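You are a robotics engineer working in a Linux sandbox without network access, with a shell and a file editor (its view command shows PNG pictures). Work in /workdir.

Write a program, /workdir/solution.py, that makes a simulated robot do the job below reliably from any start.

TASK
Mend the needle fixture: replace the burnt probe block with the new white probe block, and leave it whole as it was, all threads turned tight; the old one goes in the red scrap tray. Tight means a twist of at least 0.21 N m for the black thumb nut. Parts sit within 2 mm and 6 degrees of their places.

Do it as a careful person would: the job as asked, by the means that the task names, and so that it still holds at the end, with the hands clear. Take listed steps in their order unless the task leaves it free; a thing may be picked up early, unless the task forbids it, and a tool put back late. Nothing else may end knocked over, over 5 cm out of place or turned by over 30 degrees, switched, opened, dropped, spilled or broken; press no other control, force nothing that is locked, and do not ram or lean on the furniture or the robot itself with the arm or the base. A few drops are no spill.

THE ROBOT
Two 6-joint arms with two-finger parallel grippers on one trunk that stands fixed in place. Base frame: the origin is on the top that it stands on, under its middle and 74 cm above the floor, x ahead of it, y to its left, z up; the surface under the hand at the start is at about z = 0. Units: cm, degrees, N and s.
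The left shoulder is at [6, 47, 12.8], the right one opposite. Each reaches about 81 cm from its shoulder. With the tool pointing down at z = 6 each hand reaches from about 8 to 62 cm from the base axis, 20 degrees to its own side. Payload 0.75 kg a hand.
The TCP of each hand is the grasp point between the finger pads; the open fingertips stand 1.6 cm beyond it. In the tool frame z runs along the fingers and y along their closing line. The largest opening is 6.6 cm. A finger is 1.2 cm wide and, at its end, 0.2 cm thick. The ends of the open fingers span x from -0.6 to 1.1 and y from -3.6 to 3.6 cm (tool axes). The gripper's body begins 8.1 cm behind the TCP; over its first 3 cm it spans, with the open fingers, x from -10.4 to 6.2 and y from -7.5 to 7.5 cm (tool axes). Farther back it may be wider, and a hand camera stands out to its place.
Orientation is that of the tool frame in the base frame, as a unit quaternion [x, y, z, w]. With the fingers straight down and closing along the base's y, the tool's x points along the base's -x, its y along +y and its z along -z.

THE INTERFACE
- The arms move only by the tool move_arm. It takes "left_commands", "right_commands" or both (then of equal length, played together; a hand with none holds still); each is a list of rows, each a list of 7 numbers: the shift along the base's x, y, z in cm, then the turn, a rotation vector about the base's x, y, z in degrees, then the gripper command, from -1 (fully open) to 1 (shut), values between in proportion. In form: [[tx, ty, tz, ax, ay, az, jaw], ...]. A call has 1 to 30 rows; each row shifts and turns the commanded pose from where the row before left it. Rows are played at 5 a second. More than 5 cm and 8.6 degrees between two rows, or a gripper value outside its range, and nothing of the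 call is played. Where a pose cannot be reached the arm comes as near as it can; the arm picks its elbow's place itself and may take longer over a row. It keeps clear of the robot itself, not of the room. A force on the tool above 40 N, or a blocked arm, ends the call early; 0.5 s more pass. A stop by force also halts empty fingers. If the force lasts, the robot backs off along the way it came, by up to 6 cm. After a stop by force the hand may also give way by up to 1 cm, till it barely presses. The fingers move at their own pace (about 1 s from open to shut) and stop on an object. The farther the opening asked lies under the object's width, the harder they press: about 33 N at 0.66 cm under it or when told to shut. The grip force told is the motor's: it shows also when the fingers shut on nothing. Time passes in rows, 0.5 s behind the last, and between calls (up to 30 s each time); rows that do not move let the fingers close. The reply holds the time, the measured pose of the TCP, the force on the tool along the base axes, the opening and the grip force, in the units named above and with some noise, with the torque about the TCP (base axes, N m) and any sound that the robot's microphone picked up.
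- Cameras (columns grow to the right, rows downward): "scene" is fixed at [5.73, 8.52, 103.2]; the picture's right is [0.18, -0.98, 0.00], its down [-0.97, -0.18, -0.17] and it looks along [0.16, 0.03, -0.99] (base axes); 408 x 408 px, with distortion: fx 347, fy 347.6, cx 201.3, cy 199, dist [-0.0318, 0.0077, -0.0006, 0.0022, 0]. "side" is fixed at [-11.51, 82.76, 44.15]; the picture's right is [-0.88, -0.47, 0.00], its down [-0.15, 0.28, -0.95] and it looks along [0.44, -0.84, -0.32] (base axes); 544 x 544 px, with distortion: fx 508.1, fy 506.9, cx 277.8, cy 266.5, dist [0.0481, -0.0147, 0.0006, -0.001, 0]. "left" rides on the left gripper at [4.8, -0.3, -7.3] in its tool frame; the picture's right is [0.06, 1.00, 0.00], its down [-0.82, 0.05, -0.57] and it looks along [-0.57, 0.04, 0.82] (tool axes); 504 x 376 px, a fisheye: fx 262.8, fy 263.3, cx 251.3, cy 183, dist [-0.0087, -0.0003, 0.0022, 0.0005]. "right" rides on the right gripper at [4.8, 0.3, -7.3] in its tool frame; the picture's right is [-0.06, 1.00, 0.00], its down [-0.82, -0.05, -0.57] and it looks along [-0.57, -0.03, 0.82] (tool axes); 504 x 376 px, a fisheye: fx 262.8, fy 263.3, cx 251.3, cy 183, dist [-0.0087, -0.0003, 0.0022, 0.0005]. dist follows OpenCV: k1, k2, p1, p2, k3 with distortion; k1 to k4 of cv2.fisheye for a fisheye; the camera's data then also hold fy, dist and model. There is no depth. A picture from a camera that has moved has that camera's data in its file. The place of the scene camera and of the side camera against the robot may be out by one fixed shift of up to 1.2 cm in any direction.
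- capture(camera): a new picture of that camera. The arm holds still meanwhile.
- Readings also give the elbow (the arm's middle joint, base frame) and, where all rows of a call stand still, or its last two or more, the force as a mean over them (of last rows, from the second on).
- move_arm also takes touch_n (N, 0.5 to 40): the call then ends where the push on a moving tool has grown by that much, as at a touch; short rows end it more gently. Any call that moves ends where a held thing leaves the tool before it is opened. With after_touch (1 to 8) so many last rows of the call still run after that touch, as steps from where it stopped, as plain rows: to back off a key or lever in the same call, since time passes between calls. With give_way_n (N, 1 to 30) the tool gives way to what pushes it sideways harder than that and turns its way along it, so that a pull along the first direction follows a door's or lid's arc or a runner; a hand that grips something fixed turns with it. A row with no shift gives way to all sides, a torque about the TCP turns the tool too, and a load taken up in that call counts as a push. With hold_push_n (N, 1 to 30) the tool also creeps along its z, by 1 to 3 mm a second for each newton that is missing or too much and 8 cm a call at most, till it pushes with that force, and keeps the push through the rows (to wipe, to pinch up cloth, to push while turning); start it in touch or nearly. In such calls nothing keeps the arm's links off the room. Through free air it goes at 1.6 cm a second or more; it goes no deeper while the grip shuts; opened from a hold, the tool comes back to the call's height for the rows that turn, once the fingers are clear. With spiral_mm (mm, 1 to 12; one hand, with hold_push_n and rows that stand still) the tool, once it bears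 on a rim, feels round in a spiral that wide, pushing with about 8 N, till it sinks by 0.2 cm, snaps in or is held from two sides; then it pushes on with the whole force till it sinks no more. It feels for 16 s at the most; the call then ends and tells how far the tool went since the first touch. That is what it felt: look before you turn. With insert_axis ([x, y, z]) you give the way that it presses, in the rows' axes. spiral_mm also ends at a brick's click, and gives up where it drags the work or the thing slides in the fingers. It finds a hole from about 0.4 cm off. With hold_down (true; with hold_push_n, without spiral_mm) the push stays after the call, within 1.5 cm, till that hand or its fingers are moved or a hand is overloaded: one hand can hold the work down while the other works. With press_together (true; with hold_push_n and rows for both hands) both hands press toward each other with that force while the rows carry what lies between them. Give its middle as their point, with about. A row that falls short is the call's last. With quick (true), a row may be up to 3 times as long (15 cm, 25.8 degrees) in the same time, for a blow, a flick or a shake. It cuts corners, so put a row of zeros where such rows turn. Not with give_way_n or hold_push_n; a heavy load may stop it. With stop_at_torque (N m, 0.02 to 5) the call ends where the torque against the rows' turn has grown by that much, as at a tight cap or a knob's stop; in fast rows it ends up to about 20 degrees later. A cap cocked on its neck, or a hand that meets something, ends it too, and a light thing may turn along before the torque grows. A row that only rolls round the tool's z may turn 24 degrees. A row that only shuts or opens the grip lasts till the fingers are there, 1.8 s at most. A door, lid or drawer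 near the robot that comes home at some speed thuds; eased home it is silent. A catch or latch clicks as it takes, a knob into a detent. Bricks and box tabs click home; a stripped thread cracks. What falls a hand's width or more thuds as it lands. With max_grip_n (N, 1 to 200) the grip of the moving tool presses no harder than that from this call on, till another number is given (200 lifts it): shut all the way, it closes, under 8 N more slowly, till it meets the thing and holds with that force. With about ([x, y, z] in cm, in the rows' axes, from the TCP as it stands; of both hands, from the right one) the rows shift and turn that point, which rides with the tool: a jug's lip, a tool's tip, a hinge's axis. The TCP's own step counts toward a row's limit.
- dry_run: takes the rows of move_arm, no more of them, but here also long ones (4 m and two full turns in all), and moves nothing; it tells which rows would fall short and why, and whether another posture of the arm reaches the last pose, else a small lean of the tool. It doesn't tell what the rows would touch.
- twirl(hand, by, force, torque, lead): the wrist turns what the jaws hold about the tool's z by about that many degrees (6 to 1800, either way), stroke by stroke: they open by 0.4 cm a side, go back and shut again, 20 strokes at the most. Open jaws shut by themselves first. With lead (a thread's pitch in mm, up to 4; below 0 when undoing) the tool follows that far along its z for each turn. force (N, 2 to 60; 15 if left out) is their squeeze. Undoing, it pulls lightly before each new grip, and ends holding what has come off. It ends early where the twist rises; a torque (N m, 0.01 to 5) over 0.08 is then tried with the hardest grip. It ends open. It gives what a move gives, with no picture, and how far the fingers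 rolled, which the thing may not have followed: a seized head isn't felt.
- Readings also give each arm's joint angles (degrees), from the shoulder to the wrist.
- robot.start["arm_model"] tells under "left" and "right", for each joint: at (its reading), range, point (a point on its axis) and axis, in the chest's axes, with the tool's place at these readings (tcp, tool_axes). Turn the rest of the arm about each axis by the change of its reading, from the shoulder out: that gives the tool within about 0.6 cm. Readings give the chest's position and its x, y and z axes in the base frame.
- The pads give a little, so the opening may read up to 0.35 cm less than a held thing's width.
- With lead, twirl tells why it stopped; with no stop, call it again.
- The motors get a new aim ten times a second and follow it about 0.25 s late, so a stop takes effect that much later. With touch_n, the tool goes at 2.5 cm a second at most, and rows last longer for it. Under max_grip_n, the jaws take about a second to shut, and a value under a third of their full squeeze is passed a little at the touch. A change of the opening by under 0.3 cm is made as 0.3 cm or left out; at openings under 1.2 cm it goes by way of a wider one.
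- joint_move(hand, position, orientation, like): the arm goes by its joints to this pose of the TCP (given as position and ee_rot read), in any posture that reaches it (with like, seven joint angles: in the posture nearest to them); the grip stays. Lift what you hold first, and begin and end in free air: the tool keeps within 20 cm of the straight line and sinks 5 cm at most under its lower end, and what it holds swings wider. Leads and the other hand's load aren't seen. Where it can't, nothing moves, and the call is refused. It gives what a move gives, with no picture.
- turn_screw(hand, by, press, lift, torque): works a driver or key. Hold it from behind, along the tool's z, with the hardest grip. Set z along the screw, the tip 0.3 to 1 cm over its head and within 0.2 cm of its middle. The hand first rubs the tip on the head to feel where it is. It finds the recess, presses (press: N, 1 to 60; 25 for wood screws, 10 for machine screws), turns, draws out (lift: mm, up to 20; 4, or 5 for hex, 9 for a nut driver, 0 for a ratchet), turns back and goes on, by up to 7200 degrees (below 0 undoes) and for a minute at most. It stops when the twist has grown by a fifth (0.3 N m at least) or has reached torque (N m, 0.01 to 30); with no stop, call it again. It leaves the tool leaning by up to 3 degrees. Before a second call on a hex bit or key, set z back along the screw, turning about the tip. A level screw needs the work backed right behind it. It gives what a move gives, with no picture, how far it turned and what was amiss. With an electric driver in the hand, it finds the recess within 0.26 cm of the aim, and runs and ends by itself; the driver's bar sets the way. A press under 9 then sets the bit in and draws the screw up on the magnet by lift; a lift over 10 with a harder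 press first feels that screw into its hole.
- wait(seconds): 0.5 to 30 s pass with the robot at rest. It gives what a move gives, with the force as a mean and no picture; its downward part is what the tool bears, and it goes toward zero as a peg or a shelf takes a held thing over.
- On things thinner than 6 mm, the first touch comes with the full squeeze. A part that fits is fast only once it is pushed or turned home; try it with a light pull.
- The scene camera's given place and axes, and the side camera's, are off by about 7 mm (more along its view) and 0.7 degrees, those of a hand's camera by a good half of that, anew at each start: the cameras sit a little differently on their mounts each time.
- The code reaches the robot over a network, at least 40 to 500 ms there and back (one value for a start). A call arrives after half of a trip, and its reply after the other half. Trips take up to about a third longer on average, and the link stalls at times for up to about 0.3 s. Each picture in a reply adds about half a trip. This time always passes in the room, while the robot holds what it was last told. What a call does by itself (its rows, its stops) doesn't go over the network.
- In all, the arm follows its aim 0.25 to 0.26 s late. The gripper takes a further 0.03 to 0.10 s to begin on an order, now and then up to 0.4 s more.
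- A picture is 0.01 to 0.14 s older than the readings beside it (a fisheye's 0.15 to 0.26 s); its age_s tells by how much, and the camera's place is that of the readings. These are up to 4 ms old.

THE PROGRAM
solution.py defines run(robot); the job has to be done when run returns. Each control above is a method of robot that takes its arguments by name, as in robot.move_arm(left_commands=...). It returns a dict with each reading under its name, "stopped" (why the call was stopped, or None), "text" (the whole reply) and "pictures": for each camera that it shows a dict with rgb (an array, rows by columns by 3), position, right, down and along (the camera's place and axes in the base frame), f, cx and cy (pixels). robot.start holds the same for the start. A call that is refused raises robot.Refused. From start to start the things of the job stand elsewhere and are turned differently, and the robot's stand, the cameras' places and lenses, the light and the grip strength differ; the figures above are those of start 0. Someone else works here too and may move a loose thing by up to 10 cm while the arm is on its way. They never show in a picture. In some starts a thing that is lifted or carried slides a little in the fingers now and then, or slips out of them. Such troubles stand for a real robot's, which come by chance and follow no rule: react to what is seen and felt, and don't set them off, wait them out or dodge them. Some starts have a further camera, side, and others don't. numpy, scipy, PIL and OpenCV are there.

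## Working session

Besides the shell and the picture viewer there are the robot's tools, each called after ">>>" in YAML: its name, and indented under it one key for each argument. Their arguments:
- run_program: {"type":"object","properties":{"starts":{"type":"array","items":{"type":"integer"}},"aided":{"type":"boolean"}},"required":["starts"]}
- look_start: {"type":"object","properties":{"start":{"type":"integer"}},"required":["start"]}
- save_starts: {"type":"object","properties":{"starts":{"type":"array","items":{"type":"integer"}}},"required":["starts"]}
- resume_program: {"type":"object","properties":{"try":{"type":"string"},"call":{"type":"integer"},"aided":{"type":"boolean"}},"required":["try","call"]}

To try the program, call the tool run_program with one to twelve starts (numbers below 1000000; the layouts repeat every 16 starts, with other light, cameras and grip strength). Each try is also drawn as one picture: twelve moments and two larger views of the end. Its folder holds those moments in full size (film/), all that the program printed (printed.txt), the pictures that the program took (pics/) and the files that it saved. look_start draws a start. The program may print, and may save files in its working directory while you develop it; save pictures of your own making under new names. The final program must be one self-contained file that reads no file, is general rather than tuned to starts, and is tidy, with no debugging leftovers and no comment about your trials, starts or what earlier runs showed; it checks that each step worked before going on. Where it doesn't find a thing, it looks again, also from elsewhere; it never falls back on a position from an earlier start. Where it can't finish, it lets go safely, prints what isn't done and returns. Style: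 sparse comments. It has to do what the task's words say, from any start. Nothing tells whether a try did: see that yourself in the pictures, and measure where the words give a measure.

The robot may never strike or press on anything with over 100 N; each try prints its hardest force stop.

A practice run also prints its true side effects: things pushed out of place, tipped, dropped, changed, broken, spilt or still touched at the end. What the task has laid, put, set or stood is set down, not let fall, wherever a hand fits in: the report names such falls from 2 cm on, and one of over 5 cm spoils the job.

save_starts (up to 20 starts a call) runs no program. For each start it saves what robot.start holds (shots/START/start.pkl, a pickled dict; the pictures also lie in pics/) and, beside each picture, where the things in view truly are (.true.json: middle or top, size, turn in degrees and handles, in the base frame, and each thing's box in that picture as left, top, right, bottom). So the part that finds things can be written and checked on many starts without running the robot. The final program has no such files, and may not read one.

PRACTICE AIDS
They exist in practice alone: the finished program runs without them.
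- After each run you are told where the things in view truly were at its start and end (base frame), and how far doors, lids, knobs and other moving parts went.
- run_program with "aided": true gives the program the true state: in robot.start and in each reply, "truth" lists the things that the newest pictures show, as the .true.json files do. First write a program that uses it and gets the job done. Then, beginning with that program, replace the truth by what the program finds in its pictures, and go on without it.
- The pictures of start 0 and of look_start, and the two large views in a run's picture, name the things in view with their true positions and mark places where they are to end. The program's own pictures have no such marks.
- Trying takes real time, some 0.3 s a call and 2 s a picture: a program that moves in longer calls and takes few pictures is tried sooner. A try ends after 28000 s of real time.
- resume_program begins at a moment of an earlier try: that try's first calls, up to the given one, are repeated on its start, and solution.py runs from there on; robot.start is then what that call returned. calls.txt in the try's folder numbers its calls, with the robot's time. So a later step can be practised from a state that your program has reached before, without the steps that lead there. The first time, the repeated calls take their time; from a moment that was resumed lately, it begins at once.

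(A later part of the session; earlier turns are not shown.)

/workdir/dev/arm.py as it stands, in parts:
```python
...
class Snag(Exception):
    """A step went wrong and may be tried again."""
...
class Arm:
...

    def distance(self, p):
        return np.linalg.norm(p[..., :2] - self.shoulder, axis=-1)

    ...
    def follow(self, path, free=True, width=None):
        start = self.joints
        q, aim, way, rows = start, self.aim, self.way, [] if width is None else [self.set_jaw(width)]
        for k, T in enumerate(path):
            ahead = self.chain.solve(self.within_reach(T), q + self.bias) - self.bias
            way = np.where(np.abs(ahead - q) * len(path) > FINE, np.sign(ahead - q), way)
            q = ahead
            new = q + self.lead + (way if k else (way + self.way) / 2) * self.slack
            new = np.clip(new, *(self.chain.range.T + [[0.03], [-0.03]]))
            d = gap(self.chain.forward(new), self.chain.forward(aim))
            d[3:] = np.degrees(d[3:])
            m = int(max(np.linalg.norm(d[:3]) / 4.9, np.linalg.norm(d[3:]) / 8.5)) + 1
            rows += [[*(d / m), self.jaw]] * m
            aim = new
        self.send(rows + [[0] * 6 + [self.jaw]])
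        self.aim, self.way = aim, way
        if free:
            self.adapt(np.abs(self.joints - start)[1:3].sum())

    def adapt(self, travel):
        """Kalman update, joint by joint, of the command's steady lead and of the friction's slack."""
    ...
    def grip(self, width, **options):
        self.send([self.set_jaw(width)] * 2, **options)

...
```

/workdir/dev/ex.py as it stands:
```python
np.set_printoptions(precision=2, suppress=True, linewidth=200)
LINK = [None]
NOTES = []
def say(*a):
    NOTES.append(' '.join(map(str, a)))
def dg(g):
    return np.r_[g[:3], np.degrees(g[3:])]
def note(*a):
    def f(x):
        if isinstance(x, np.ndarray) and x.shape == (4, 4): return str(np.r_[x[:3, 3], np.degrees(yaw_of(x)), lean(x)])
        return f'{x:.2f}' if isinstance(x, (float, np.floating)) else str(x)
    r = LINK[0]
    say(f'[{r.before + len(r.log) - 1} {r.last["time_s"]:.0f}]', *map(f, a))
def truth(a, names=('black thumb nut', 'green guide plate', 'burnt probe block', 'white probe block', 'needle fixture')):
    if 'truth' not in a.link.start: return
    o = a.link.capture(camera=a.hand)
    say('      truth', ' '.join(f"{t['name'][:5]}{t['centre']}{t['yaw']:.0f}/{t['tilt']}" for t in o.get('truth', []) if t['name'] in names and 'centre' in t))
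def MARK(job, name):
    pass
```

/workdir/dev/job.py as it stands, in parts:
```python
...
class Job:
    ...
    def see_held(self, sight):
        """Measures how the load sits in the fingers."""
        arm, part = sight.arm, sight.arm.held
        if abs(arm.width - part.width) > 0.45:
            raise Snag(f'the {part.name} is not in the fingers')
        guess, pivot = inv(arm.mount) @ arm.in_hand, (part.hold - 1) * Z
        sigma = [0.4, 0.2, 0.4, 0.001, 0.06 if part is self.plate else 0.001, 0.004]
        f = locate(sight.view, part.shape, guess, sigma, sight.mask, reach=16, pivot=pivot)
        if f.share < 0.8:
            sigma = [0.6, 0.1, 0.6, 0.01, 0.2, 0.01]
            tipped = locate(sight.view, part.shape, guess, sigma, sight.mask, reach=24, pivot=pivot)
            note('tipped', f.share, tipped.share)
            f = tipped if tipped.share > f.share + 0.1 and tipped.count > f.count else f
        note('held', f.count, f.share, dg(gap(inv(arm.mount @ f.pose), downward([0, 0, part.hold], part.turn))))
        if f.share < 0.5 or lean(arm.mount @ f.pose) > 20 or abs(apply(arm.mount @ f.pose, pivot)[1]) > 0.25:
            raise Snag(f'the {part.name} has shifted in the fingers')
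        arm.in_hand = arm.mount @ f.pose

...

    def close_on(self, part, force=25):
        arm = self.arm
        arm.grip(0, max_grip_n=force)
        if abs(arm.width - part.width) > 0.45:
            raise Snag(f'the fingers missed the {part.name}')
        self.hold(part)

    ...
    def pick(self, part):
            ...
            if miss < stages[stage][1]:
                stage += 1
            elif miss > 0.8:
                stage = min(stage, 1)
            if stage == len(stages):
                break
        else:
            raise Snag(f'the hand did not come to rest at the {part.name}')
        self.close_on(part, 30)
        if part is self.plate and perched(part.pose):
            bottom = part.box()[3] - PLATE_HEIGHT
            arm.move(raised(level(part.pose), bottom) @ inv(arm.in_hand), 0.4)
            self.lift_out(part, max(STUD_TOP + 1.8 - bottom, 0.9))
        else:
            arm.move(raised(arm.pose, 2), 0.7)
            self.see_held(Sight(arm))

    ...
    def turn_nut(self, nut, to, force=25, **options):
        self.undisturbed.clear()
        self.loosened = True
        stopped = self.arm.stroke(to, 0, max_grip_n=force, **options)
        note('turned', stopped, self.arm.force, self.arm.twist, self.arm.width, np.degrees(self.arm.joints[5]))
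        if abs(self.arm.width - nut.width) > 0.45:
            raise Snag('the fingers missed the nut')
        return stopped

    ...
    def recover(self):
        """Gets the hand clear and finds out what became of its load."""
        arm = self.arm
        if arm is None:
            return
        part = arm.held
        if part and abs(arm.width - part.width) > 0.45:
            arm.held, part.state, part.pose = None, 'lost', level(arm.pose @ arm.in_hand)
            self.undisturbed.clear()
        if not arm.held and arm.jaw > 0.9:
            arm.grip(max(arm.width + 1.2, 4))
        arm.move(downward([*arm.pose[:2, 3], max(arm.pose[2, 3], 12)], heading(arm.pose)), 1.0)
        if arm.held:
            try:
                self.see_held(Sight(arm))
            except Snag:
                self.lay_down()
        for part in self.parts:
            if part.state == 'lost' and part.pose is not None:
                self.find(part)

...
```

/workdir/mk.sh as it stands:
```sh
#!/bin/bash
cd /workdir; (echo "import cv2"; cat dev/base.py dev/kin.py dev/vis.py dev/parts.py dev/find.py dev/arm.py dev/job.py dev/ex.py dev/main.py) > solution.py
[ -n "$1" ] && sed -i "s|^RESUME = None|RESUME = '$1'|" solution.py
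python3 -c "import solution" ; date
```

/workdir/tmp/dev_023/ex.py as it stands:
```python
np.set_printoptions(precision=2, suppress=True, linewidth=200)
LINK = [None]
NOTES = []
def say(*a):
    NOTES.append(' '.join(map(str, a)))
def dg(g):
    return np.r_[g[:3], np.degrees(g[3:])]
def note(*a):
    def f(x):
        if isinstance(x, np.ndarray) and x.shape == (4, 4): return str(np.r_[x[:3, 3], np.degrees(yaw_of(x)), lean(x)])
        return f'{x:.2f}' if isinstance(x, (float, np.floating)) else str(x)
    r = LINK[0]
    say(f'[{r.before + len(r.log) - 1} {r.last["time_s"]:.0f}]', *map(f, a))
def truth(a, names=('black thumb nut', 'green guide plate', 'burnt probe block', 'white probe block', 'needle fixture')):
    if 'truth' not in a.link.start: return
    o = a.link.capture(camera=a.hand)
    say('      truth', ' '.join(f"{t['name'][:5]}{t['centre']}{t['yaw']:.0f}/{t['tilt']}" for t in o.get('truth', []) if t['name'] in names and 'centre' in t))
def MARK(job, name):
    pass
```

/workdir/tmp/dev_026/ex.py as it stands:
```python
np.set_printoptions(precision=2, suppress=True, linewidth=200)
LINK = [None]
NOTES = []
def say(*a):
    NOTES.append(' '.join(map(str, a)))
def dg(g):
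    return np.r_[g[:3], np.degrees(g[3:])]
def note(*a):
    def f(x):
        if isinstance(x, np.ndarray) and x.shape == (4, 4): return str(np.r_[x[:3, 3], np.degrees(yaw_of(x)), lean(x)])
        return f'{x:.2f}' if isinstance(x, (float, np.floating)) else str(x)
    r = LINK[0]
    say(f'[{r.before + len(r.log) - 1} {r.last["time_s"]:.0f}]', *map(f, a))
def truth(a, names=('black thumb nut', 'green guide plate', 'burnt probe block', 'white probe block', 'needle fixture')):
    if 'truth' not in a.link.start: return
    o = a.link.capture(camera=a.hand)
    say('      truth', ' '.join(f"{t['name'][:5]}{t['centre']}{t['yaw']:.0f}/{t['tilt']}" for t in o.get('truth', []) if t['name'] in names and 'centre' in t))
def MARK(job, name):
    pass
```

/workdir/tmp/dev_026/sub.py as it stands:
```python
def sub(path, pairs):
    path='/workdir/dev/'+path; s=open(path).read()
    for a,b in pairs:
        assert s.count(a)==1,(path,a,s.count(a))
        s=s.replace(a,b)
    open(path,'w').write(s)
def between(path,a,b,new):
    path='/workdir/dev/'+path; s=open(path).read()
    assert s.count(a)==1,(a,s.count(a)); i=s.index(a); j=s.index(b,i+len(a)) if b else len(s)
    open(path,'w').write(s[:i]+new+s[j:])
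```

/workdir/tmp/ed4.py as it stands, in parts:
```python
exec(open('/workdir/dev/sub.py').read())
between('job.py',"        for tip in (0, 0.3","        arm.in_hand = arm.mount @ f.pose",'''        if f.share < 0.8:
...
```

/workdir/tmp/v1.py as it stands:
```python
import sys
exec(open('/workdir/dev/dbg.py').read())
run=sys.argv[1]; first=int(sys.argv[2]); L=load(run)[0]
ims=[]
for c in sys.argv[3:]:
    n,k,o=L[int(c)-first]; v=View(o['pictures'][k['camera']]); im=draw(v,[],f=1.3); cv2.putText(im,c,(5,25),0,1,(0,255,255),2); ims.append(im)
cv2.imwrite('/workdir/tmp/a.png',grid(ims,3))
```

View /workdir/tmp/a.png

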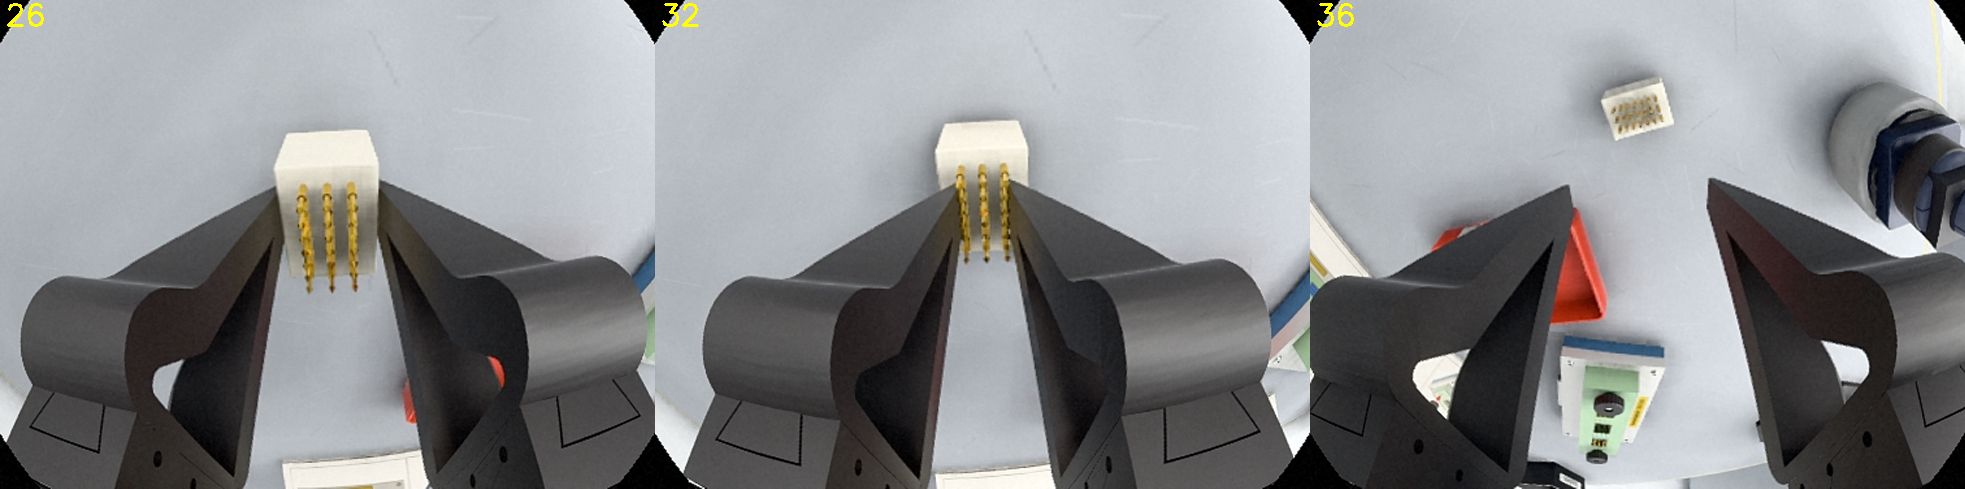

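```bash
cd /workdir; python3 - <<'E'
exec(open('/workdir/dev/sub.py').read())
sub('arm.py',[("""        if free:
            self.adapt(np.abs(self.joints - start)[1:3].sum())
""","""        if self.held and not self.grips(self.held):
            raise Snag(f'the {self.held.name} has slipped out of the fingers')
        if free:
            self.adapt(np.abs(self.joints - start)[1:3].sum())
"""),
("""    def distance(self, p):
""","""    def grips(self, part):
        return abs(self.width - part.width) < 0.35

    def distance(self, p):
""")])
sub('job.py',[("""        if abs(arm.width - part.width) > 0.45:
            raise Snag(f'the {part.name} is not in the fingers')
""",""),
("""    def close_on(self, part, force=25):
        arm = self.arm
        arm.grip(0, max_grip_n=force)
        if abs(arm.width - part.width) > 0.45:
""","""    def close_on(self, part):
        self.arm.grip(0, max_grip_n=30)
        if not self.arm.grips(part):
"""),
("        self.close_on(part, 30)\n        if part is self.plate","        self.close_on(part)\n        if part is self.plate"),
("        self.close_on(part, 30)\n        self.lift_out","        self.close_on(part)\n        self.lift_out"),
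("        if abs(self.arm.width - nut.width) > 0.45:\n","        if not self.arm.grips(nut):\n"),
("        if part and abs(arm.width - part.width) > 0.45:\n","        if part and not arm.grips(part):\n")])
E
grep -h SNAG runs/0[12]*/notes.txt runs/030*/notes.txt | sed 's/^[^S]*SNAG//' | cut -c1-70 | sed 's/[0-9]\+/#/g' | sort | uniq -c | sort -rn | head -30; grep -l "left the\|leaves\|not in the fingers" runs/0[123]*/notes.txt
```

```text
     14  the hand did not come to rest over the tray
     13  the nut is not to be seen on its stud
     12  stopped in row # (left hand): the force on the tool passed its limit 
      9  the guide plate is not to be seen
      7  test drop
      6  the guide plate is out of reach
      5  stopped in row # (left hand): the held thing left the tool; the comma
      4  the white block is not where it was
      3  the white block has shifted in the fingers
      3  the thumb nut is not where it was
      2  the fingers missed the nut
      1  the thumb nut is still fast
      1  the guide plate is not where it was
      1  the fixture is not in sight
      1  the burnt block is not where it was
      1  the burnt block did not reach the floor of the tray
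      1  stopped in row # (right hand): the held thing left the tool; the comm
      1  stopped in row # (right hand): the arm was blocked; the commanded pos
      1  stopped in row # (left hand): the held thing left the tool; the comm
      1  something is in the way of the white block
runs/022_start60/notes.txt
runs/022_start64/notes.txt
runs/022_start66/notes.txt
runs/022_start67/notes.txt
runs/022_start70/notes.txt
runs/023_start64/notes.txt
runs/025_start87/notes.txt
```

```bash
cd /workdir; for f in $(grep -l "left the" runs/0[123]*/notes.txt); do echo $f; grep -v learn $f | grep -B3 -A1 "left the" | cut -c1-190; done
```

```text
runs/022_start60/notes.txt
[214 374] loose guide plate 0 212 0.96 [  3.96  22.11   0.06 -80.41   0.34]
[217 378] loose guide plate 0 215 0.96 [  3.95  22.08   0.07 -80.34   0.09]
[220 382] loose guide plate 0 215 0.97 [  3.96  22.07   0.   -80.27   0.09]
[222 386] SNAG stopped in row 4 (left hand): the held thing left the tool; the commanded pose is now the measured one
      truth needl[38.0, 10.9, 3.5]-80/0 white[37.7, 10.8, 3.9]100/0 green[4.1, 22.2, 1.3]-81/0 black[33.8, 32.2, 0.8]-69/0 black[23.0, 24.9, 0.8]-86/0 burnt[19.1, 12.6, 2.5]-120/0
runs/022_start64/notes.txt
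[314 675] see 98 1.00 [-0.    0.01  0.   -0.05 -0.01 -0.  ] [ 27.19  20.4   -0.01 -88.72   0.05] [0.02 0.02 0.03]
[314 675] seated 62 0.91 [-0.04  0.03 -0.03 -0.   -0.   -0.  ]
[315 678] centre [-0.05  0.06 -0.1  -0.12  0.03  0.23] [0.16 0.82 0.32 0.1  0.1  0.08]
[316 683] SNAG stopped in row 18 (left hand): the held thing left the tool; the commanded pose is now the measured one
      truth needl[28.6, 20.3, 3.5]-94/0 white[28.3, 20.4, 3.9]-94/0 green[28.2, 20.4, 4.3]-94/0 black[28.9, 29.2, 6.4]67/0 black[11.9, 13.2, 0.8]-51/0 burnt[22.4, -22.0, 2.5]-137/0
runs/022_start66/notes.txt
[232 458] loose guide plate 0 200 0.89 [  17.96   23.91   -0.04 -105.69    0.44]
[236 465] loose guide plate 0 208 0.95 [  18.02   23.96   -0.09 -105.4     0.21]
[239 469] loose guide plate 0 209 0.97 [  18.05   23.98   -0.07 -105.41    0.2 ]
[241 474] SNAG stopped in row 4 (left hand): the held thing left the tool; the commanded pose is now the measured one
      truth needl[31.6, 3.8, 3.5]-90/0 white[31.3, 3.8, 3.9]90/0 green[17.8, 23.9, 1.3]-105/0 black[27.6, 24.9, 0.8]-76/0 black[28.3, -17.9, 0.8]-91/0 burnt[13.6, -5.9, 2.5]-112/0
runs/022_start67/notes.txt
[145 294] see 118 0.89 [ 0.04  0.18  0.45  0.2  -0.31  0.07] [43.06 37.32 -0.47 -7.99  0.35] [0.03 0.03 0.05]
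[145 294] seated 61 0.90 [-0.07 -0.    0.76  0.   -0.   -0.  ]
[146 296] centre [ 0.07  0.   -0.03  0.19  0.05 -0.11] [0.12 1.24 0.32 0.09 0.2  0.09]
[147 299] SNAG stopped in row 6 (left hand): the held thing left the tool; the commanded pose is now the measured one
      truth needl[29.9, 7.5, 3.5]-95/0 white[16.4, -7.9, 2.1]-51/0 green[29.5, 7.5, 4.3]-95/0 black[30.3, 16.3, 7.1]-179/0 black[28.7, -1.3, 6.4]-95/0 burnt[29.5, 7.6, 3.9]-95/0
runs/022_start70/notes.txt
[157 312] see 173 1.00 [ 0.06  0.03  0.02 -0.1   0.26  0.02] [  22.63   13.63   -0.02 -104.03    0.27] [0.02 0.01 0.01]
[160 317] lift 0.81 [ 0.6 -0.5 -5.3]
[161 318] lift 1.69 [-0.2 -0.2 -6. ]
[162 320] SNAG stopped in row 4 (left hand): the held thing left the tool; the commanded pose is now the measured one
      truth needl[22.1, 13.4, 3.5]-104/0 white[21.6, -6.9, 2.1]22/0 green[21.8, 13.4, 4.3]-104/0 black[9.2, 22.7, 0.8]-44/0 black[3.1, 17.9, 0.8]-157/0 burnt[21.8, 13.5, 3.9]-104/0
runs/023_start64/notes.txt
[239 509] loose guide plate 0 225 0.99 [  4.    19.99  -0.03 -89.81   0.28]
[241 512] loose guide plate 0 216 0.98 [  4.    19.98  -0.02 -89.66   0.32]
[244 517] held 205 0.98 [-0.08 -0.01 -0.05 -0.   -0.15 -0.03]
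[245 521] SNAG stopped in row 7 (left hand): the held thing left the tool; the commanded pose is now the measured one
      truth needl[28.0, 20.5, 3.5]-90/0 white[27.6, 20.5, 3.9]-90/0 green[14.3, 19.3, 1.3]-72/0 black[12.0, 23.1, 0.8]-32/0 black[11.7, 13.6, 0.8]-23/0 burnt[22.5, -22.3, 2.5]-136/0
runs/025_start87/notes.txt
[160 296] held 47 0.82 [-0.03  0.01  0.3   0.   -0.    0.  ]
[160 296] spot thumb nut 1.82 [  26.    -16.      0.   -166.16    0.  ]
[162 300] held 48 0.87 [-0.03  0.02  0.3   0.   -0.    0.  ]
[163 302] SNAG stopped in row 3 (right hand): the held thing left the tool; the commanded pose is now the measured one
      truth needl[36.6, 2.4, 3.5]-85/0 white[24.9, -4.8, 2.1]-165/0 green[36.2, 2.4, 4.3]-85/0 black[32.4, 23.6, 0.8]-109/0 black[26.3, -16.8, 0.8]-102/0 burnt[36.2, 2.4, 3.9]-85/0
```

```bash
cd /workdir; ./mk.sh
```

```text
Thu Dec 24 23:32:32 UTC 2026
```

>>> run_program:
  starts: [124,125,126,127,128,129,130,131,132,133,134,135]
  aided: true

```text
start 124: the program ran to its end; ended at 803 s after 407 calls; force stops 0; side effects: none; picture: runs/031_start124/film.png
truly, at the start (base frame, cm): needle fixture middle [38.0, 10.9, 3.5], turned -80.0 degrees; blue probe block middle [36.8, 15.7, 3.9], turned -80.0 degrees; white probe block middle [25.2, -6.4, 2.1], turned 119.0 degrees; yellow probe block middle [38.5, 5.9, 3.9], turned -80.0 degrees; green guide plate middle [37.7, 10.8, 4.3], turned -80.0 degrees; black thumb nut middle [36.2, 19.5, 6.4], turned -80.0 degrees; black thumb nut middle [39.2, 2.1, 6.4], turned -80.0 degrees; burnt probe block middle [37.7, 10.8, 3.9], turned -80.0 degrees; red scrap tray top [19.5, 12.5, 0.4], turned 60.0 degrees; red scrap tray middle [19.5, 12.5, 1.4],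 turned 60.0 degrees; fixture leaflet middle [60.1, -2.7, 13.3], turned -85.0 degrees; needle bin middle [63.5, 57.0, 3.0], turned -90.0 degrees
truly, at the end (base frame, cm): needle fixture middle [37.8, 11.0, 3.5], turned -80.0 degrees; blue probe block middle [36.6, 15.8, 3.9], turned -80.0 degrees; white probe block middle [37.5, 10.9, 3.9], turned 100.0 degrees; yellow probe block middle [38.4, 6.0, 3.9], turned -80.0 degrees; green guide plate middle [37.4, 10.9, 4.3], turned -80.0 degrees; black thumb nut middle [36.0, 19.6, 6.4], turned 83.0 degrees; black thumb nut middle [39.0, 2.2, 6.4], turned 55.0 degrees; burnt probe block middle [19.5, 12.8, 2.5], turned -120.0 degrees; red scrap tray top [19.5, 12.4, 0.4], turned 60.0 degrees; red scrap tray middle [19.5, 12.4, 1.4], turned 60.0 degrees; needle bin middle [63.5, 57.0, 3.0], turned -90.0 degrees
nut tightened to 0.38 N m as read
the thumb nut is not where it was
nut tightened to 0.47 N m as read
ALL DONE

start 125: the program ran to its end; ended at 716 s after 451 calls; force stops 0; side effects: none; picture: runs/031_start125/film.png
truly, at the start (base frame, cm): needle fixture middle [28.4, 8.3, 3.5], turned -135.0 degrees; blue probe block middle [31.7, 12.1, 3.9], turned -135.0 degrees; white probe block middle [17.3, -24.1, 2.1], turned -89.0 degrees; yellow probe block middle [24.5, 5.1, 3.9], turned -135.0 degrees; green guide plate middle [28.1, 8.6, 4.3], turned -135.0 degrees; black thumb nut middle [34.4, 14.8, 6.4], turned -135.0 degrees; black thumb nut middle [21.8, 2.4, 6.4], turned -135.0 degrees; burnt probe block middle [28.1, 8.6, 3.9], turned -135.0 degrees; red scrap tray top [34.5, -15.7, 0.4], turned 95.0 degrees; red scrap tray middle [34.5, -15.7, 1.4], turned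 95.0 degrees; fixture leaflet middle [53.7, -0.3, 13.3], turned -93.0 degrees
truly, at the end (base frame, cm): needle fixture middle [28.4, 8.5, 3.5], turned -135.0 degrees; blue probe block middle [31.6, 12.3, 3.9], turned -135.0 degrees; white probe block middle [28.1, 8.8, 3.9], turned -135.0 degrees; yellow probe block middle [24.6, 5.2, 3.9], turned -135.0 degrees; green guide plate middle [28.2, 8.7, 4.3], turned -135.0 degrees; black thumb nut middle [34.3, 15.0, 6.4], turned 97.0 degrees; black thumb nut middle [21.9, 2.5, 6.4], turned -153.0 degrees; burnt probe block middle [34.4, -15.7, 2.5], turned 95.0 degrees; red scrap tray top [34.5, -15.7, 0.4], turned 95.0 degrees; red scrap tray middle [34.5, -15.7, 1.4], turned 95.0 degrees; needle bin middle [58.5, 47.0, 3.0], turned -90.0 degrees
the nut is not to be seen on its stud
nut tightened to 0.46 N m as read
nut tightened to 0.37 N m as read
ALL DONE

start 126: the program ran to its end; ended at 738 s after 448 calls; force stops 0; side effects: none; picture: runs/031_start126/film.png
truly, at the start (base frame, cm): needle fixture middle [28.9, 15.3, 3.5], turned -131.0 degrees; blue probe block middle [31.9, 19.3, 3.9], turned -131.0 degrees; white probe block middle [26.5, -18.7, 2.1], turned -132.0 degrees; yellow probe block middle [25.4, 11.7, 3.9], turned -131.0 degrees; green guide plate middle [28.7, 15.5, 4.3], turned -131.0 degrees; black thumb nut middle [34.4, 22.2, 6.4], turned -131.0 degrees; black thumb nut middle [22.9, 8.8, 6.4], turned -131.0 degrees; burnt probe block middle [28.7, 15.5, 3.9], turned -131.0 degrees; red scrap tray top [10.3, -16.3, 0.4], turned 69.0 degrees; fixture leaflet middle [53.6, 4.3, 13.3], turned -84.0 degrees; red scrap tray middle [10.3, -16.3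, 1.4], turned 69.0 degrees
truly, at the end (base frame, cm): needle fixture middle [28.5, 15.7, 3.5], turned -129.0 degrees; blue probe block middle [31.4, 19.8, 3.9], turned -129.0 degrees; white probe block middle [28.3, 15.9, 3.9], turned -129.0 degrees; yellow probe block middle [25.1, 12.0, 3.9], turned -129.0 degrees; green guide plate middle [28.3, 15.8, 4.3], turned -129.0 degrees; black thumb nut middle [33.8, 22.7, 6.4], turned -177.0 degrees; black thumb nut middle [22.7, 9.1, 6.4], turned 62.0 degrees; burnt probe block middle [10.1, -16.7, 2.5], turned 159.0 degrees; red scrap tray top [10.3, -16.3, 0.4], turned 69.0 degrees; red scrap tray middle [10.3, -16.3, 1.4], turned 69.0 degrees; needle bin middle [58.5, 57.0, 3.0], turned -90.0 degrees
nut tightened to 0.38 N m as read
nut tightened to 0.37 N m as read
ALL DONE

start 127: the program ran to its end; ended at 720 s after 413 calls; force stops 0; side effects: none; picture: runs/031_start127/film.png
truly, at the start (base frame, cm): needle fixture middle [34.4, -3.0, 3.5], turned -94.0 degrees; blue probe block middle [34.3, 2.0, 3.9], turned -94.0 degrees; white probe block middle [4.7, -11.4, 2.1], turned -160.0 degrees; yellow probe block middle [33.7, -8.0, 3.9], turned -94.0 degrees; green guide plate middle [34.0, -3.0, 4.3], turned -94.0 degrees; black thumb nut middle [34.6, 5.8, 6.4], turned -94.0 degrees; black thumb nut middle [33.5, -11.8, 6.4], turned -94.0 degrees; burnt probe block middle [34.0, -3.0, 3.9], turned -94.0 degrees; red scrap tray top [17.9, -6.1, 0.4], turned -121.0 degrees; fixture leaflet middle [60.7, -2.9, 13.3], turned -89.0 degrees; red scrap tray middle [17.9, -6.1, 1.4], turned -121.0 degrees
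truly, at the end (base frame, cm): needle fixture middle [34.1, -3.0, 3.5], turned -94.0 degrees; blue probe block middle [34.1, 2.0, 3.9], turned -94.0 degrees; white probe block middle [33.7, -3.0, 3.9], turned -94.0 degrees; yellow probe block middle [33.4, -8.0, 3.9], turned -94.0 degrees; green guide plate middle [33.8, -3.0, 4.3], turned -94.0 degrees; black thumb nut middle [34.4, 5.8, 6.4], turned 39.0 degrees; black thumb nut middle [33.2, -11.8, 6.4], turned 29.0 degrees; burnt probe block middle [17.6, -6.1, 2.5], turned -121.0 degrees; red scrap tray top [17.9, -6.1, 0.4], turned -121.0 degrees; needle bin middle [63.5, 42.0, 3.0], turned -90.0 degrees; red scrap tray middle [17.9, -6.1, 1.4], turned -121.0 degrees
nut tightened to 0.41 N m as read
nut tightened to 0.39 N m as read
ALL DONE

start 128: the program ran to its end; ended at 851 s after 423 calls; force stops 0; side effects: none; picture: runs/031_start128/film.png
truly, at the start (base frame, cm): needle fixture middle [28.0, 20.5, 3.5], turned -90.0 degrees; blue probe block middle [27.7, 25.5, 3.9], turned -90.0 degrees; white probe block middle [20.7, 0.4, 2.1], turned -17.0 degrees; yellow probe block middle [27.7, 15.5, 3.9], turned -90.0 degrees; green guide plate middle [27.7, 20.5, 4.3], turned -90.0 degrees; black thumb nut middle [27.7, 29.3, 6.4], turned -90.0 degrees; black thumb nut middle [27.7, 11.7, 6.4], turned -90.0 degrees; burnt probe block middle [27.7, 20.5, 3.9], turned -90.0 degrees; red scrap tray top [21.9, -22.4, 0.4], turned -136.0 degrees; red scrap tray middle [21.9, -22.4, 1.4], turned -136.0 degrees; fixture leaflet middle [51.0, 3.0, 13.3], turned -94.0 degrees; needle bin middle [58.5, 57.0, 3.0], turned -90.0 degrees
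truly, at the end (base frame, cm): needle fixture middle [27.7, 20.6, 3.5], turned -88.0 degrees; blue probe block middle [27.2, 25.5, 3.9], turned -88.0 degrees; white probe block middle [27.3, 20.6, 3.9], turned -88.0 degrees; yellow probe block middle [27.5, 15.6, 3.9], turned -88.0 degrees; green guide plate middle [27.3, 20.6, 4.3], turned -88.0 degrees; black thumb nut middle [27.1, 29.3, 6.4], turned -141.0 degrees; black thumb nut middle [27.6, 11.8, 6.4], turned -105.0 degrees; burnt probe block middle [21.6, -23.0, 2.5], turned -136.0 degrees; red scrap tray top [21.9, -22.4, 0.4], turned -136.0 degrees; red scrap tray middle [21.9, -22.4, 1.4], turned -136.0 degrees; needle bin middle [58.5, 57.0, 3.0], turned -90.0 degrees
nut tightened to 0.38 N m as read
nut tightened to 0.40 N m as read
ALL DONE

start 129: the program ran to its end; ended at 777 s after 460 calls; force stops 0; side effects: none; picture: runs/031_start129/film.png
truly, at the start (base frame, cm): needle fixture middle [35.0, 8.2, 3.5], turned -101.0 degrees; blue probe block middle [35.5, 13.2, 3.9], turned -101.0 degrees; white probe block middle [13.5, -23.6, 2.1], turned -180.0 degrees; yellow probe block middle [33.7, 3.4, 3.9], turned -101.0 degrees; green guide plate middle [34.6, 8.3, 4.3], turned -101.0 degrees; black thumb nut middle [36.2, 16.9, 6.4], turned -101.0 degrees; black thumb nut middle [33.0, -0.4, 6.4], turned -101.0 degrees; burnt probe block middle [34.6, 8.3, 3.9], turned -101.0 degrees; red scrap tray top [17.7, -8.1, 0.4], turned -162.0 degrees; red scrap tray middle [17.7, -8.1, 1.4], turned -162.0 degrees; fixture leaflet middle [59.4, -4.6, 13.3], turned -90.0 degrees
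truly, at the end (base frame, cm): needle fixture middle [34.6, 8.3, 3.5], turned -101.0 degrees; blue probe block middle [35.2, 13.2, 3.9], turned -101.0 degrees; white probe block middle [34.3, 8.3, 3.9], turned 79.0 degrees; yellow probe block middle [33.3, 3.4, 3.9], turned -101.0 degrees; green guide plate middle [34.3, 8.2, 4.3], turned -101.0 degrees; black thumb nut middle [36.0, 17.0, 6.4], turned -122.0 degrees; black thumb nut middle [32.6, -0.3, 6.4], turned -11.0 degrees; burnt probe block middle [17.8, -8.3, 2.5], turned -71.0 degrees; red scrap tray top [17.7, -8.1, 0.4], turned -162.0 degrees; needle bin middle [63.5, 52.0, 3.0], turned -90.0 degrees; red scrap tray middle [17.7, -8.1, 1.4], turned -162.0 degrees
the thumb nut is not where it was
nut tightened to 0.40 N m as read
nut tightened to 0.37 N m as read
ALL DONE

start 130: the program ran to its end; ended at 695 s after 419 calls; force stops 0; side effects: none; picture: runs/031_start130/film.png
truly, at the start (base frame, cm): needle fixture middle [31.6, 3.9, 3.5], turned -90.0 degrees; blue probe block middle [31.3, 8.9, 3.9], turned -90.0 degrees; white probe block middle [24.2, -23.4, 2.1], turned 140.0 degrees; yellow probe block middle [31.3, -1.1, 3.9], turned -90.0 degrees; green guide plate middle [31.3, 3.9, 4.3], turned -90.0 degrees; black thumb nut middle [31.3, 12.7, 6.4], turned -90.0 degrees; black thumb nut middle [31.3, -4.9, 6.4], turned -90.0 degrees; burnt probe block middle [31.3, 3.9, 3.9], turned -90.0 degrees; red scrap tray top [13.7, -6.3, 0.4], turned -112.0 degrees; fixture leaflet middle [55.7, -12.8, 13.3], turned -106.0 degrees; red scrap tray middle [13.7, -6.3, 1.4], turned -112.0 degrees
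truly, at the end (base frame, cm): needle fixture middle [31.3, 3.9, 3.5], turned -89.0 degrees; blue probe block middle [30.9, 8.9, 3.9], turned -89.0 degrees; white probe block middle [31.0, 3.9, 3.9], turned 90.0 degrees; yellow probe block middle [31.0, -1.1, 3.9], turned -89.0 degrees; green guide plate middle [31.0, 3.9, 4.3], turned -89.0 degrees; black thumb nut middle [30.9, 12.7, 6.4], turned 95.0 degrees; black thumb nut middle [31.1, -4.9, 6.4], turned 29.0 degrees; burnt probe block middle [13.4, -6.2, 2.5], turned -112.0 degrees; red scrap tray top [13.7, -6.3, 0.4], turned -112.0 degrees; needle bin middle [63.5, 42.0, 3.0], turned -90.0 degrees; fixture leaflet middle [55.7, -12.8, 13.3], turned -106.0 degrees; red scrap tray middle [13.7, -6.3, 1.4], turned -112.0 degrees
nut tightened to 0.41 N m as read
nut tightened to 0.41 N m as read
ALL DONE

start 131: the program ran to its end; ended at 445 s after 252 calls; force stops 0; side effects: none; picture: runs/031_start131/film.png
truly, at the start (base frame, cm): needle fixture middle [30.1, 7.6, 3.5], turned -97.0 degrees; blue probe block middle [30.3, 12.6, 3.9], turned -97.0 degrees; white probe block middle [17.9, -17.5, 2.1], turned -36.0 degrees; yellow probe block middle [29.1, 2.6, 3.9], turned -97.0 degrees; green guide plate middle [29.7, 7.6, 4.3], turned -97.0 degrees; black thumb nut middle [30.8, 16.3, 6.4], turned -97.0 degrees; black thumb nut middle [28.7, -1.1, 6.4], turned -97.0 degrees; burnt probe block middle [29.7, 7.6, 3.9], turned -97.0 degrees; red scrap tray top [3.0, -12.2, 0.4], turned -2.0 degrees; fixture leaflet middle [51.0, 1.0, 13.3], turned -97.0 degrees; red scrap tray middle [3.0, -12.2, 1.4], turned -2.0 degrees
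truly, at the end (base frame, cm): needle fixture middle [30.1, 7.6, 3.5], turned -97.0 degrees; blue probe block middle [30.3, 12.6, 3.9], turned -97.0 degrees; white probe block middle [16.2, -8.3, 2.1], turned -50.0 degrees; yellow probe block middle [29.1, 2.6, 3.9], turned -97.0 degrees; green guide plate middle [14.9, 18.0, 1.3], turned -97.0 degrees; black thumb nut middle [25.7, 29.0, 0.8], turned -70.0 degrees; black thumb nut middle [26.2, -15.5, 0.8], turned -97.0 degrees; burnt probe block middle [20.9, 0.3, 2.1], turned -98.0 degrees; red scrap tray top [3.0, -12.2, 0.4], turned -2.0 degrees; needle bin middle [58.5, 47.0, 3.0], turned -90.0 degrees; red scrap tray middle [3.0, -12.2, 1.4], turned -2.0 degrees
stopped in row 3 (left hand): the held thing left the tool; the commanded pose is now the measured one
the burnt block is not where it was
the burnt block is out of reach
the burnt block is not where it was
the burnt block is not where it was
the burnt block is not where it was
the burnt block is not where it was
NOT DONE scrap the burnt block

start 132: the program ran to its end; ended at 678 s after 409 calls; force stops 0; side effects: none; picture: runs/031_start132/film.png
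truly, at the start (base frame, cm): needle fixture middle [33.9, 5.7, 3.5], turned -92.0 degrees; blue probe block middle [33.8, 10.7, 3.9], turned -92.0 degrees; white probe block middle [26.6, -15.9, 2.1], turned -54.0 degrees; yellow probe block middle [33.4, 0.8, 3.9], turned -92.0 degrees; green guide plate middle [33.6, 5.8, 4.3], turned -92.0 degrees; black thumb nut middle [34.0, 14.5, 6.4], turned -92.0 degrees; black thumb nut middle [33.2, -3.0, 6.4], turned -92.0 degrees; burnt probe block middle [33.6, 5.8, 3.9], turned -92.0 degrees; red scrap tray top [19.1, -2.9, 0.4], turned 69.0 degrees; fixture leaflet middle [53.8, 6.8, 13.3], turned -88.0 degrees; red scrap tray middle [19.1, -2.9, 1.4], turned 69.0 degrees; needle bin middle [63.5, 47.0, 3.0], turned -90.0 degrees
truly, at the end (base frame, cm): needle fixture middle [34.0, 5.8, 3.5], turned -93.0 degrees; blue probe block middle [33.9, 10.8, 3.9], turned -93.0 degrees; white probe block middle [33.6, 5.9, 3.9], turned -93.0 degrees; yellow probe block middle [33.4, 0.9, 3.9], turned -93.0 degrees; green guide plate middle [33.7, 5.8, 4.3], turned -93.0 degrees; black thumb nut middle [34.1, 14.6, 6.4], turned 100.0 degrees; black thumb nut middle [33.2, -2.9, 6.4], turned 62.0 degrees; burnt probe block middle [19.1, -3.0, 2.5], turned -111.0 degrees; red scrap tray top [19.1, -2.9, 0.4], turned 69.0 degrees; needle bin middle [63.5, 47.0, 3.0], turned -90.0 degrees; red scrap tray middle [19.1, -2.9, 1.4], turned 69.0 degrees; fixture leaflet middle [53.8, 6.8, 13.3], turned -88.0 degrees
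nut tightened to 0.42 N m as read
nut tightened to 0.40 N m as read
ALL DONE

start 133: the program ran to its end; ended at 977 s after 488 calls; force stops 0; side effects: none; picture: runs/031_start133/film.png
truly, at the start (base frame, cm): needle fixture middle [34.2, 1.5, 3.5], turned -98.0 degrees; blue probe block middle [34.5, 6.5, 3.9], turned -98.0 degrees; white probe block middle [32.5, -21.9, 2.1], turned 46.0 degrees; yellow probe block middle [33.1, -3.4, 3.9], turned -98.0 degrees; green guide plate middle [33.8, 1.5, 4.3], turned -98.0 degrees; black thumb nut middle [35.0, 10.3, 6.4], turned -98.0 degrees; black thumb nut middle [32.6, -7.2, 6.4], turned -98.0 degrees; burnt probe block middle [33.8, 1.5, 3.9], turned -98.0 degrees; red scrap tray top [15.9, -15.3, 0.4], turned -125.0 degrees; fixture leaflet middle [54.7, -8.0, 13.3], turned -89.0 degrees; red scrap tray middle [15.9, -15.3, 1.4], turned -125.0 degrees
truly, at the end (base frame, cm): needle fixture middle [33.6, 1.5, 3.5], turned -97.0 degrees; blue probe block middle [33.9, 6.5, 3.9], turned -97.0 degrees; white probe block middle [33.2, 1.6, 3.9], turned 83.0 degrees; yellow probe block middle [32.6, -3.4, 3.9], turned -97.0 degrees; green guide plate middle [33.2, 1.6, 4.3], turned -97.0 degrees; black thumb nut middle [34.4, 10.3, 6.4], turned 95.0 degrees; black thumb nut middle [32.1, -7.2, 6.4], turned -10.0 degrees; burnt probe block middle [16.3, -15.7, 2.5], turned -35.0 degrees; red scrap tray top [15.9, -15.3, 0.4], turned -125.0 degrees; needle bin middle [58.5, 42.0, 3.0], turned -90.0 degrees; red scrap tray middle [15.9, -15.3, 1.4], turned -125.0 degrees; fixture leaflet middle [54.7, -8.0, 13.3], turned -89.0 degrees
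nut tightened to 0.43 N m as read
nut tightened to 0.38 N m as read
ALL DONE

start 134: the program ran to its end; ended at 754 s after 471 calls; force stops 0; side effects: none; picture: runs/031_start134/film.png
truly, at the start (base frame, cm): needle fixture middle [22.2, 13.4, 3.5], turned -104.0 degrees; blue probe block middle [23.0, 18.3, 3.9], turned -104.0 degrees; white probe block middle [26.6, -12.3, 2.1], turned 66.0 degrees; yellow probe block middle [20.6, 8.6, 3.9], turned -104.0 degrees; green guide plate middle [21.8, 13.5, 4.3], turned -104.0 degrees; black thumb nut middle [23.9, 22.0, 6.4], turned -104.0 degrees; black thumb nut middle [19.8, 4.9, 6.4], turned -104.0 degrees; burnt probe block middle [21.8, 13.5, 3.9], turned -104.0 degrees; red scrap tray top [10.0, -13.9, 0.4], turned 94.0 degrees; fixture leaflet middle [46.1, -9.8, 13.3], turned -78.0 degrees; red scrap tray middle [10.0, -13.9, 1.4], turned 94.0 degrees
truly, at the end (base frame, cm): needle fixture middle [21.8, 13.6, 3.5], turned -104.0 degrees; blue probe block middle [22.7, 18.5, 3.9], turned -104.0 degrees; white probe block middle [21.5, 13.7, 3.9], turned 75.0 degrees; yellow probe block middle [20.2, 8.9, 3.9], turned -104.0 degrees; green guide plate middle [21.4, 13.8, 4.3], turned -104.0 degrees; black thumb nut middle [23.7, 22.2, 6.4], turned 80.0 degrees; black thumb nut middle [19.3, 5.2, 6.4], turned -30.0 degrees; burnt probe block middle [9.9, -13.9, 2.5], turned -175.0 degrees; red scrap tray top [10.0, -13.9, 0.4], turned 94.0 degrees; fixture leaflet middle [46.1, -9.8, 13.3], turned -78.0 degrees; red scrap tray middle [10.0, -13.9, 1.4], turned 94.0 degrees
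the thumb nut is not where it was
nut tightened to 0.42 N m as read
nut tightened to 0.43 N m as read
ALL DONE

start 135: the program ran to its end; ended at 839 s after 423 calls; force stops 0; side effects: none; picture: runs/031_start135/film.png
truly, at the start (base frame, cm): needle fixture middle [36.6, 2.5, 3.5], turned -85.0 degrees; blue probe block middle [35.8, 7.4, 3.9], turned -85.0 degrees; white probe block middle [26.5, -13.2, 2.1], turned 135.0 degrees; yellow probe block middle [36.7, -2.5, 3.9], turned -85.0 degrees; green guide plate middle [36.3, 2.5, 4.3], turned -85.0 degrees; black thumb nut middle [35.4, 11.2, 6.4], turned -85.0 degrees; black thumb nut middle [37.1, -6.3, 6.4], turned -85.0 degrees; burnt probe block middle [36.3, 2.5, 3.9], turned -85.0 degrees; red scrap tray top [14.3, 0.5, 0.4], turned -13.0 degrees; fixture leaflet middle [60.1, -8.8, 13.3], turned -89.0 degrees; red scrap tray middle [14.3, 0.5, 1.4], turned -13.0 degrees
truly, at the end (base frame, cm): needle fixture middle [36.5, 2.5, 3.5], turned -85.0 degrees; blue probe block middle [35.8, 7.4, 3.9], turned -85.0 degrees; white probe block middle [36.1, 2.5, 3.9], turned -85.0 degrees; yellow probe block middle [36.6, -2.6, 3.9], turned -85.0 degrees; green guide plate middle [36.2, 2.4, 4.3], turned -85.0 degrees; black thumb nut middle [35.4, 11.2, 6.4], turned 101.0 degrees; black thumb nut middle [36.9, -6.3, 6.4], turned 61.0 degrees; burnt probe block middle [15.4, 0.2, 2.5], turned -103.0 degrees; red scrap tray top [14.3, 0.5, 0.4], turned -13.0 degrees; needle bin middle [63.5, 52.0, 3.0], turned -90.0 degrees
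nut tightened to 0.44 N m as read
nut tightened to 0.40 N m as read
ALL DONE
```

```bash
cd /workdir; grep -A70 "===== scrap" runs/031_start131/notes.txt | grep -v "learn" | sed 's/truth.*burnt/truth burnt/' | cut -c1-150; grep -v learn runs/031_start125/notes.txt | grep -B5 -A6 SNAG | cut -c1-200
```

```text
[185 327] ===== scrap the burnt block
[188 331] see 223 0.96 [ 28.82   7.72   0.   -97.77   0.09] [0.02 0.01 0.02]
[190 333] see 193 0.98 [ 28.78   7.72  -0.01 -97.69   0.16] [0.01 0.01 0.01]
[193 336] see 188 0.99 [ 28.79   7.72   0.02 -97.74   0.16] [0.01 0.01 0.01]
[196 340] lift 0.71 [ 0.3 -1.  -3.8]
[197 342] lift 1.80 [-0.1 -0.4 -2.7]
[198 343] lift 2.72 [ 0.4  0.7 -2.8]
[199 343] tipped 0.77 0.99
[199 343] held 79 0.99 [-0.16 -0.01 -0.06 -0.09 -1.5   0.16]
[199 343] spot burnt block 3.87 [ 15.     2.     0.   -97.85   0.  ]
[201 347] held 80 1.00 [-0.16 -0.01 -0.05 -0.09 -1.5   0.16]
[203 350] sink 0 0.32 [-0.14 -0.01  0.28  0.29  0.12 -0.35] [0.2 0.2 1.6]
[204 351] sink 0 -0.40 [-0.11 -0.07  0.   -0.1   0.27 -0.23] [-1.6  0.  15.2]
[207 354] small burnt block 110 0.94 [ 14.92   1.93  -0.05 -97.22   0.35]
[211 364] small burnt block 5 0.05 [ 15.07   2.3    0.01 -99.62   0.01]
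[211 364] small burnt block 56 0.48 [  5.81  -1.05  -0.06 -91.69   0.28]
[211 364] SNAG the burnt block is not where it was
      truth burnt[20.9, 0.3, 2.1]-98/0
[215 368] small burnt block 62 0.53 [ 5.42 -0.49 -0.01 61.84  0.28]
[217 374] small burnt block 56 0.88 [ 21.9    0.65  -0.05 -97.95   0.6 ]
[220 379] small burnt block 66 0.52 [  7.36  -2.08   0.14 -74.91   0.55]
[220 379] small burnt block 67 0.61 [30.33 -2.74  0.09 18.49  0.22]
[220 379] small burnt block 49 0.83 [18.21 13.11  0.05 36.64  0.18]
[220 379] SNAG the burnt block is out of reach
      truth burnt[20.9, 0.3, 2.1]-98/0
[226 392] small burnt block 59 0.49 [16.58 13.41 -0.03 34.98  0.37]
[226 392] small burnt block 75 0.67 [16.98 10.29 -0.26 81.53  0.67]
[226 392] SNAG the burnt block is not where it was
      truth burnt[20.9, 0.3, 2.1]-98/0
[230 398] small burnt block 125 0.90 [19.86  0.4   0.02 82.88  0.71]
[234 407] small burnt block 60 0.51 [20.71  0.89  0.06 81.36  0.5 ]
[234 407] small burnt block 63 0.54 [   7.11   -1.96    0.02 -142.89    0.16]
[234 407] small burnt block 46 0.37 [  29.12   -2.94    0.1  -125.24    0.18]
[234 407] small burnt block 51 0.64 [ 17.51   9.62   0.01 134.18   0.09]
[234 407] SNAG the burnt block is not where it was
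      truth burnt[20.9, 0.3, 2.1]-98/0
[238 412] small burnt block 59 0.49 [  4.62  -0.77   0.02 147.52   0.31]
[238 412] small burnt block 55 0.46 [  28.48   -4.97    0.   -143.8     0.05]
[238 412] small burnt block 55 0.78 [  18.16   12.39    0.02 -124.36    0.18]
[242 423] small burnt block 68 0.61 [  17.43   12.4     0.02 -122.8     0.14]
[242 423] small burnt block 61 0.62 [ 17.32  12.54  -0.28 -98.47   0.65]
[242 423] SNAG the burnt block is not where it was
      truth burnt[20.9, 0.3, 2.1]-98/0
[246 428] small burnt block 129 0.94 [ 19.9    0.44   0.03 -97.35   0.18]
[250 438] small burnt block 66 0.54 [ 21.25   0.82  -0.1  -97.6    0.65]
[250 438] small burnt block 70 0.60 [  5.73  -2.05   0.04 -77.07   0.35]
[250 438] small burnt block 56 0.44 [29.7  -2.62 -0.05 29.58  0.4 ]
[250 438] small burnt block 51 0.69 [ 17.48   9.63   0.1  -57.6    0.21]
[250 438] SNAG the burnt block is not where it was
      truth burnt[20.9, 0.3, 2.1]-98/0
[43 75] seated 63 0.93 [-0.    0.02  0.08 -0.   -0.    0.  ]
[45 78] centre [-0.    0.06  0.06  0.01 -0.23 -0.15] [0.13 0.74 0.27 0.11 0.15 0.15]
[46 82] turned False [-1.3 -0.2  2.1] -0.01 2.83 159.01
[49 87] see 120 0.82 [  26.21    8.49    0.04 -141.28    0.24] [0.02 0.01 0.03]
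[49 87] seated 20 0.31 [-0.45  0.03  0.19 -0.   -0.   -0.  ]
[49 87] SNAG the nut is not to be seen on its stud
      truth needl[28.4, 8.3, 3.5]-135/0 white[17.1, -8.3, 2.1]-88/0 green[28.1, 8.6, 4.3]-135/0 black[34.4, 14.8, 6.5]-171/0 black[21.8, 2.4, 6.4]-135/0 burnt[28.1, 8.6, 3.9]-135/0
[54 92] see 168 1.00 [  27.53    8.54    0.   -136.6     0.15] [0.01 0.01 0.03]
[56 93] see 168 1.00 [  27.39    8.56   -0.03 -136.9     0.1 ] [0.01 0.01 0.02]
[57 93] see 168 1.00 [  27.34    8.56   -0.01 -137.      0.07] [0.01 0.01 0.02]
[57 93] seated 62 0.91 [-0.    0.03  0.2   0.   -0.    0.  ]
[61 99] centre [-0.05 -0.01 -0.08  0.2   0.22  0.46] [0.13 1.07 0.25 0.11 0.14 0.12]
```

```bash
cd /workdir; grep -v learn runs/031_start131/notes.txt | grep -B4 -A3 "left the tool" | cut -c1-190; grep "calibrate\|survey" runs/031_start131/notes.txt; grep -n "learn" runs/031_start131/notes.txt | head -5; python3 tmp/v1.py 031_start131 0 211 215 217 220 230 234
```

```text
[87 162] lift 1.73 [ 0.   0.7 -2.3]
[88 162] held 52 0.95 [-0.01  0.    0.08 -0.   -0.   -0.  ]
[88 162] spot thumb nut 1.62 [25.  29.   0.  93.7  0. ]
[90 165] held 50 0.93 [-0.05 -0.    0.1  -0.   -0.   -0.  ]
[91 167] SNAG stopped in row 3 (left hand): the held thing left the tool; the commanded pose is now the measured one
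      truth needl[30.1, 7.6, 3.5]-97/0 white[16.2, -8.3, 2.1]-50/0 green[29.7, 7.6, 4.3]-97/0 black[25.6, 29.0, 0.8]-69/0 black[28.7, -1.1, 6.4]-97/0 burnt[29.7, 7.6, 3.9]-97/0
[96 177] small thumb nut 68 1.00 [24.92 29.18 -0.05 93.53  0.27]
MARK 3 call 96
[0 0] calibrate 192 0.99
[1 4] calibrate 194 1.00
[12 31] survey [ 28.74   7.55   0.05 -97.13   0.05] [  2.24 -11.95   0.     0.     0.  ] [ 17.25 -17.5    0.     0.     0.  ] [-1.26 -0.7   0.  ]
4:[5 16] learn [ 0.81 -0.94  0.11  3.58  3.08 -0.1 ]
6:[7 20] learn [-0.16  0.12 -0.08 -0.07  0.14  0.02]
8:[10 28] learn [-0.38 -1.02 -0.16  3.97 -1.48  0.04]
10:[12 31] learn [ 0.02  0.06 -0.1   0.07 -0.08 -0.18]
27:[37 70] learn [-0.13  0.06 -0.02  0.19 -0.01 -0.13]
```

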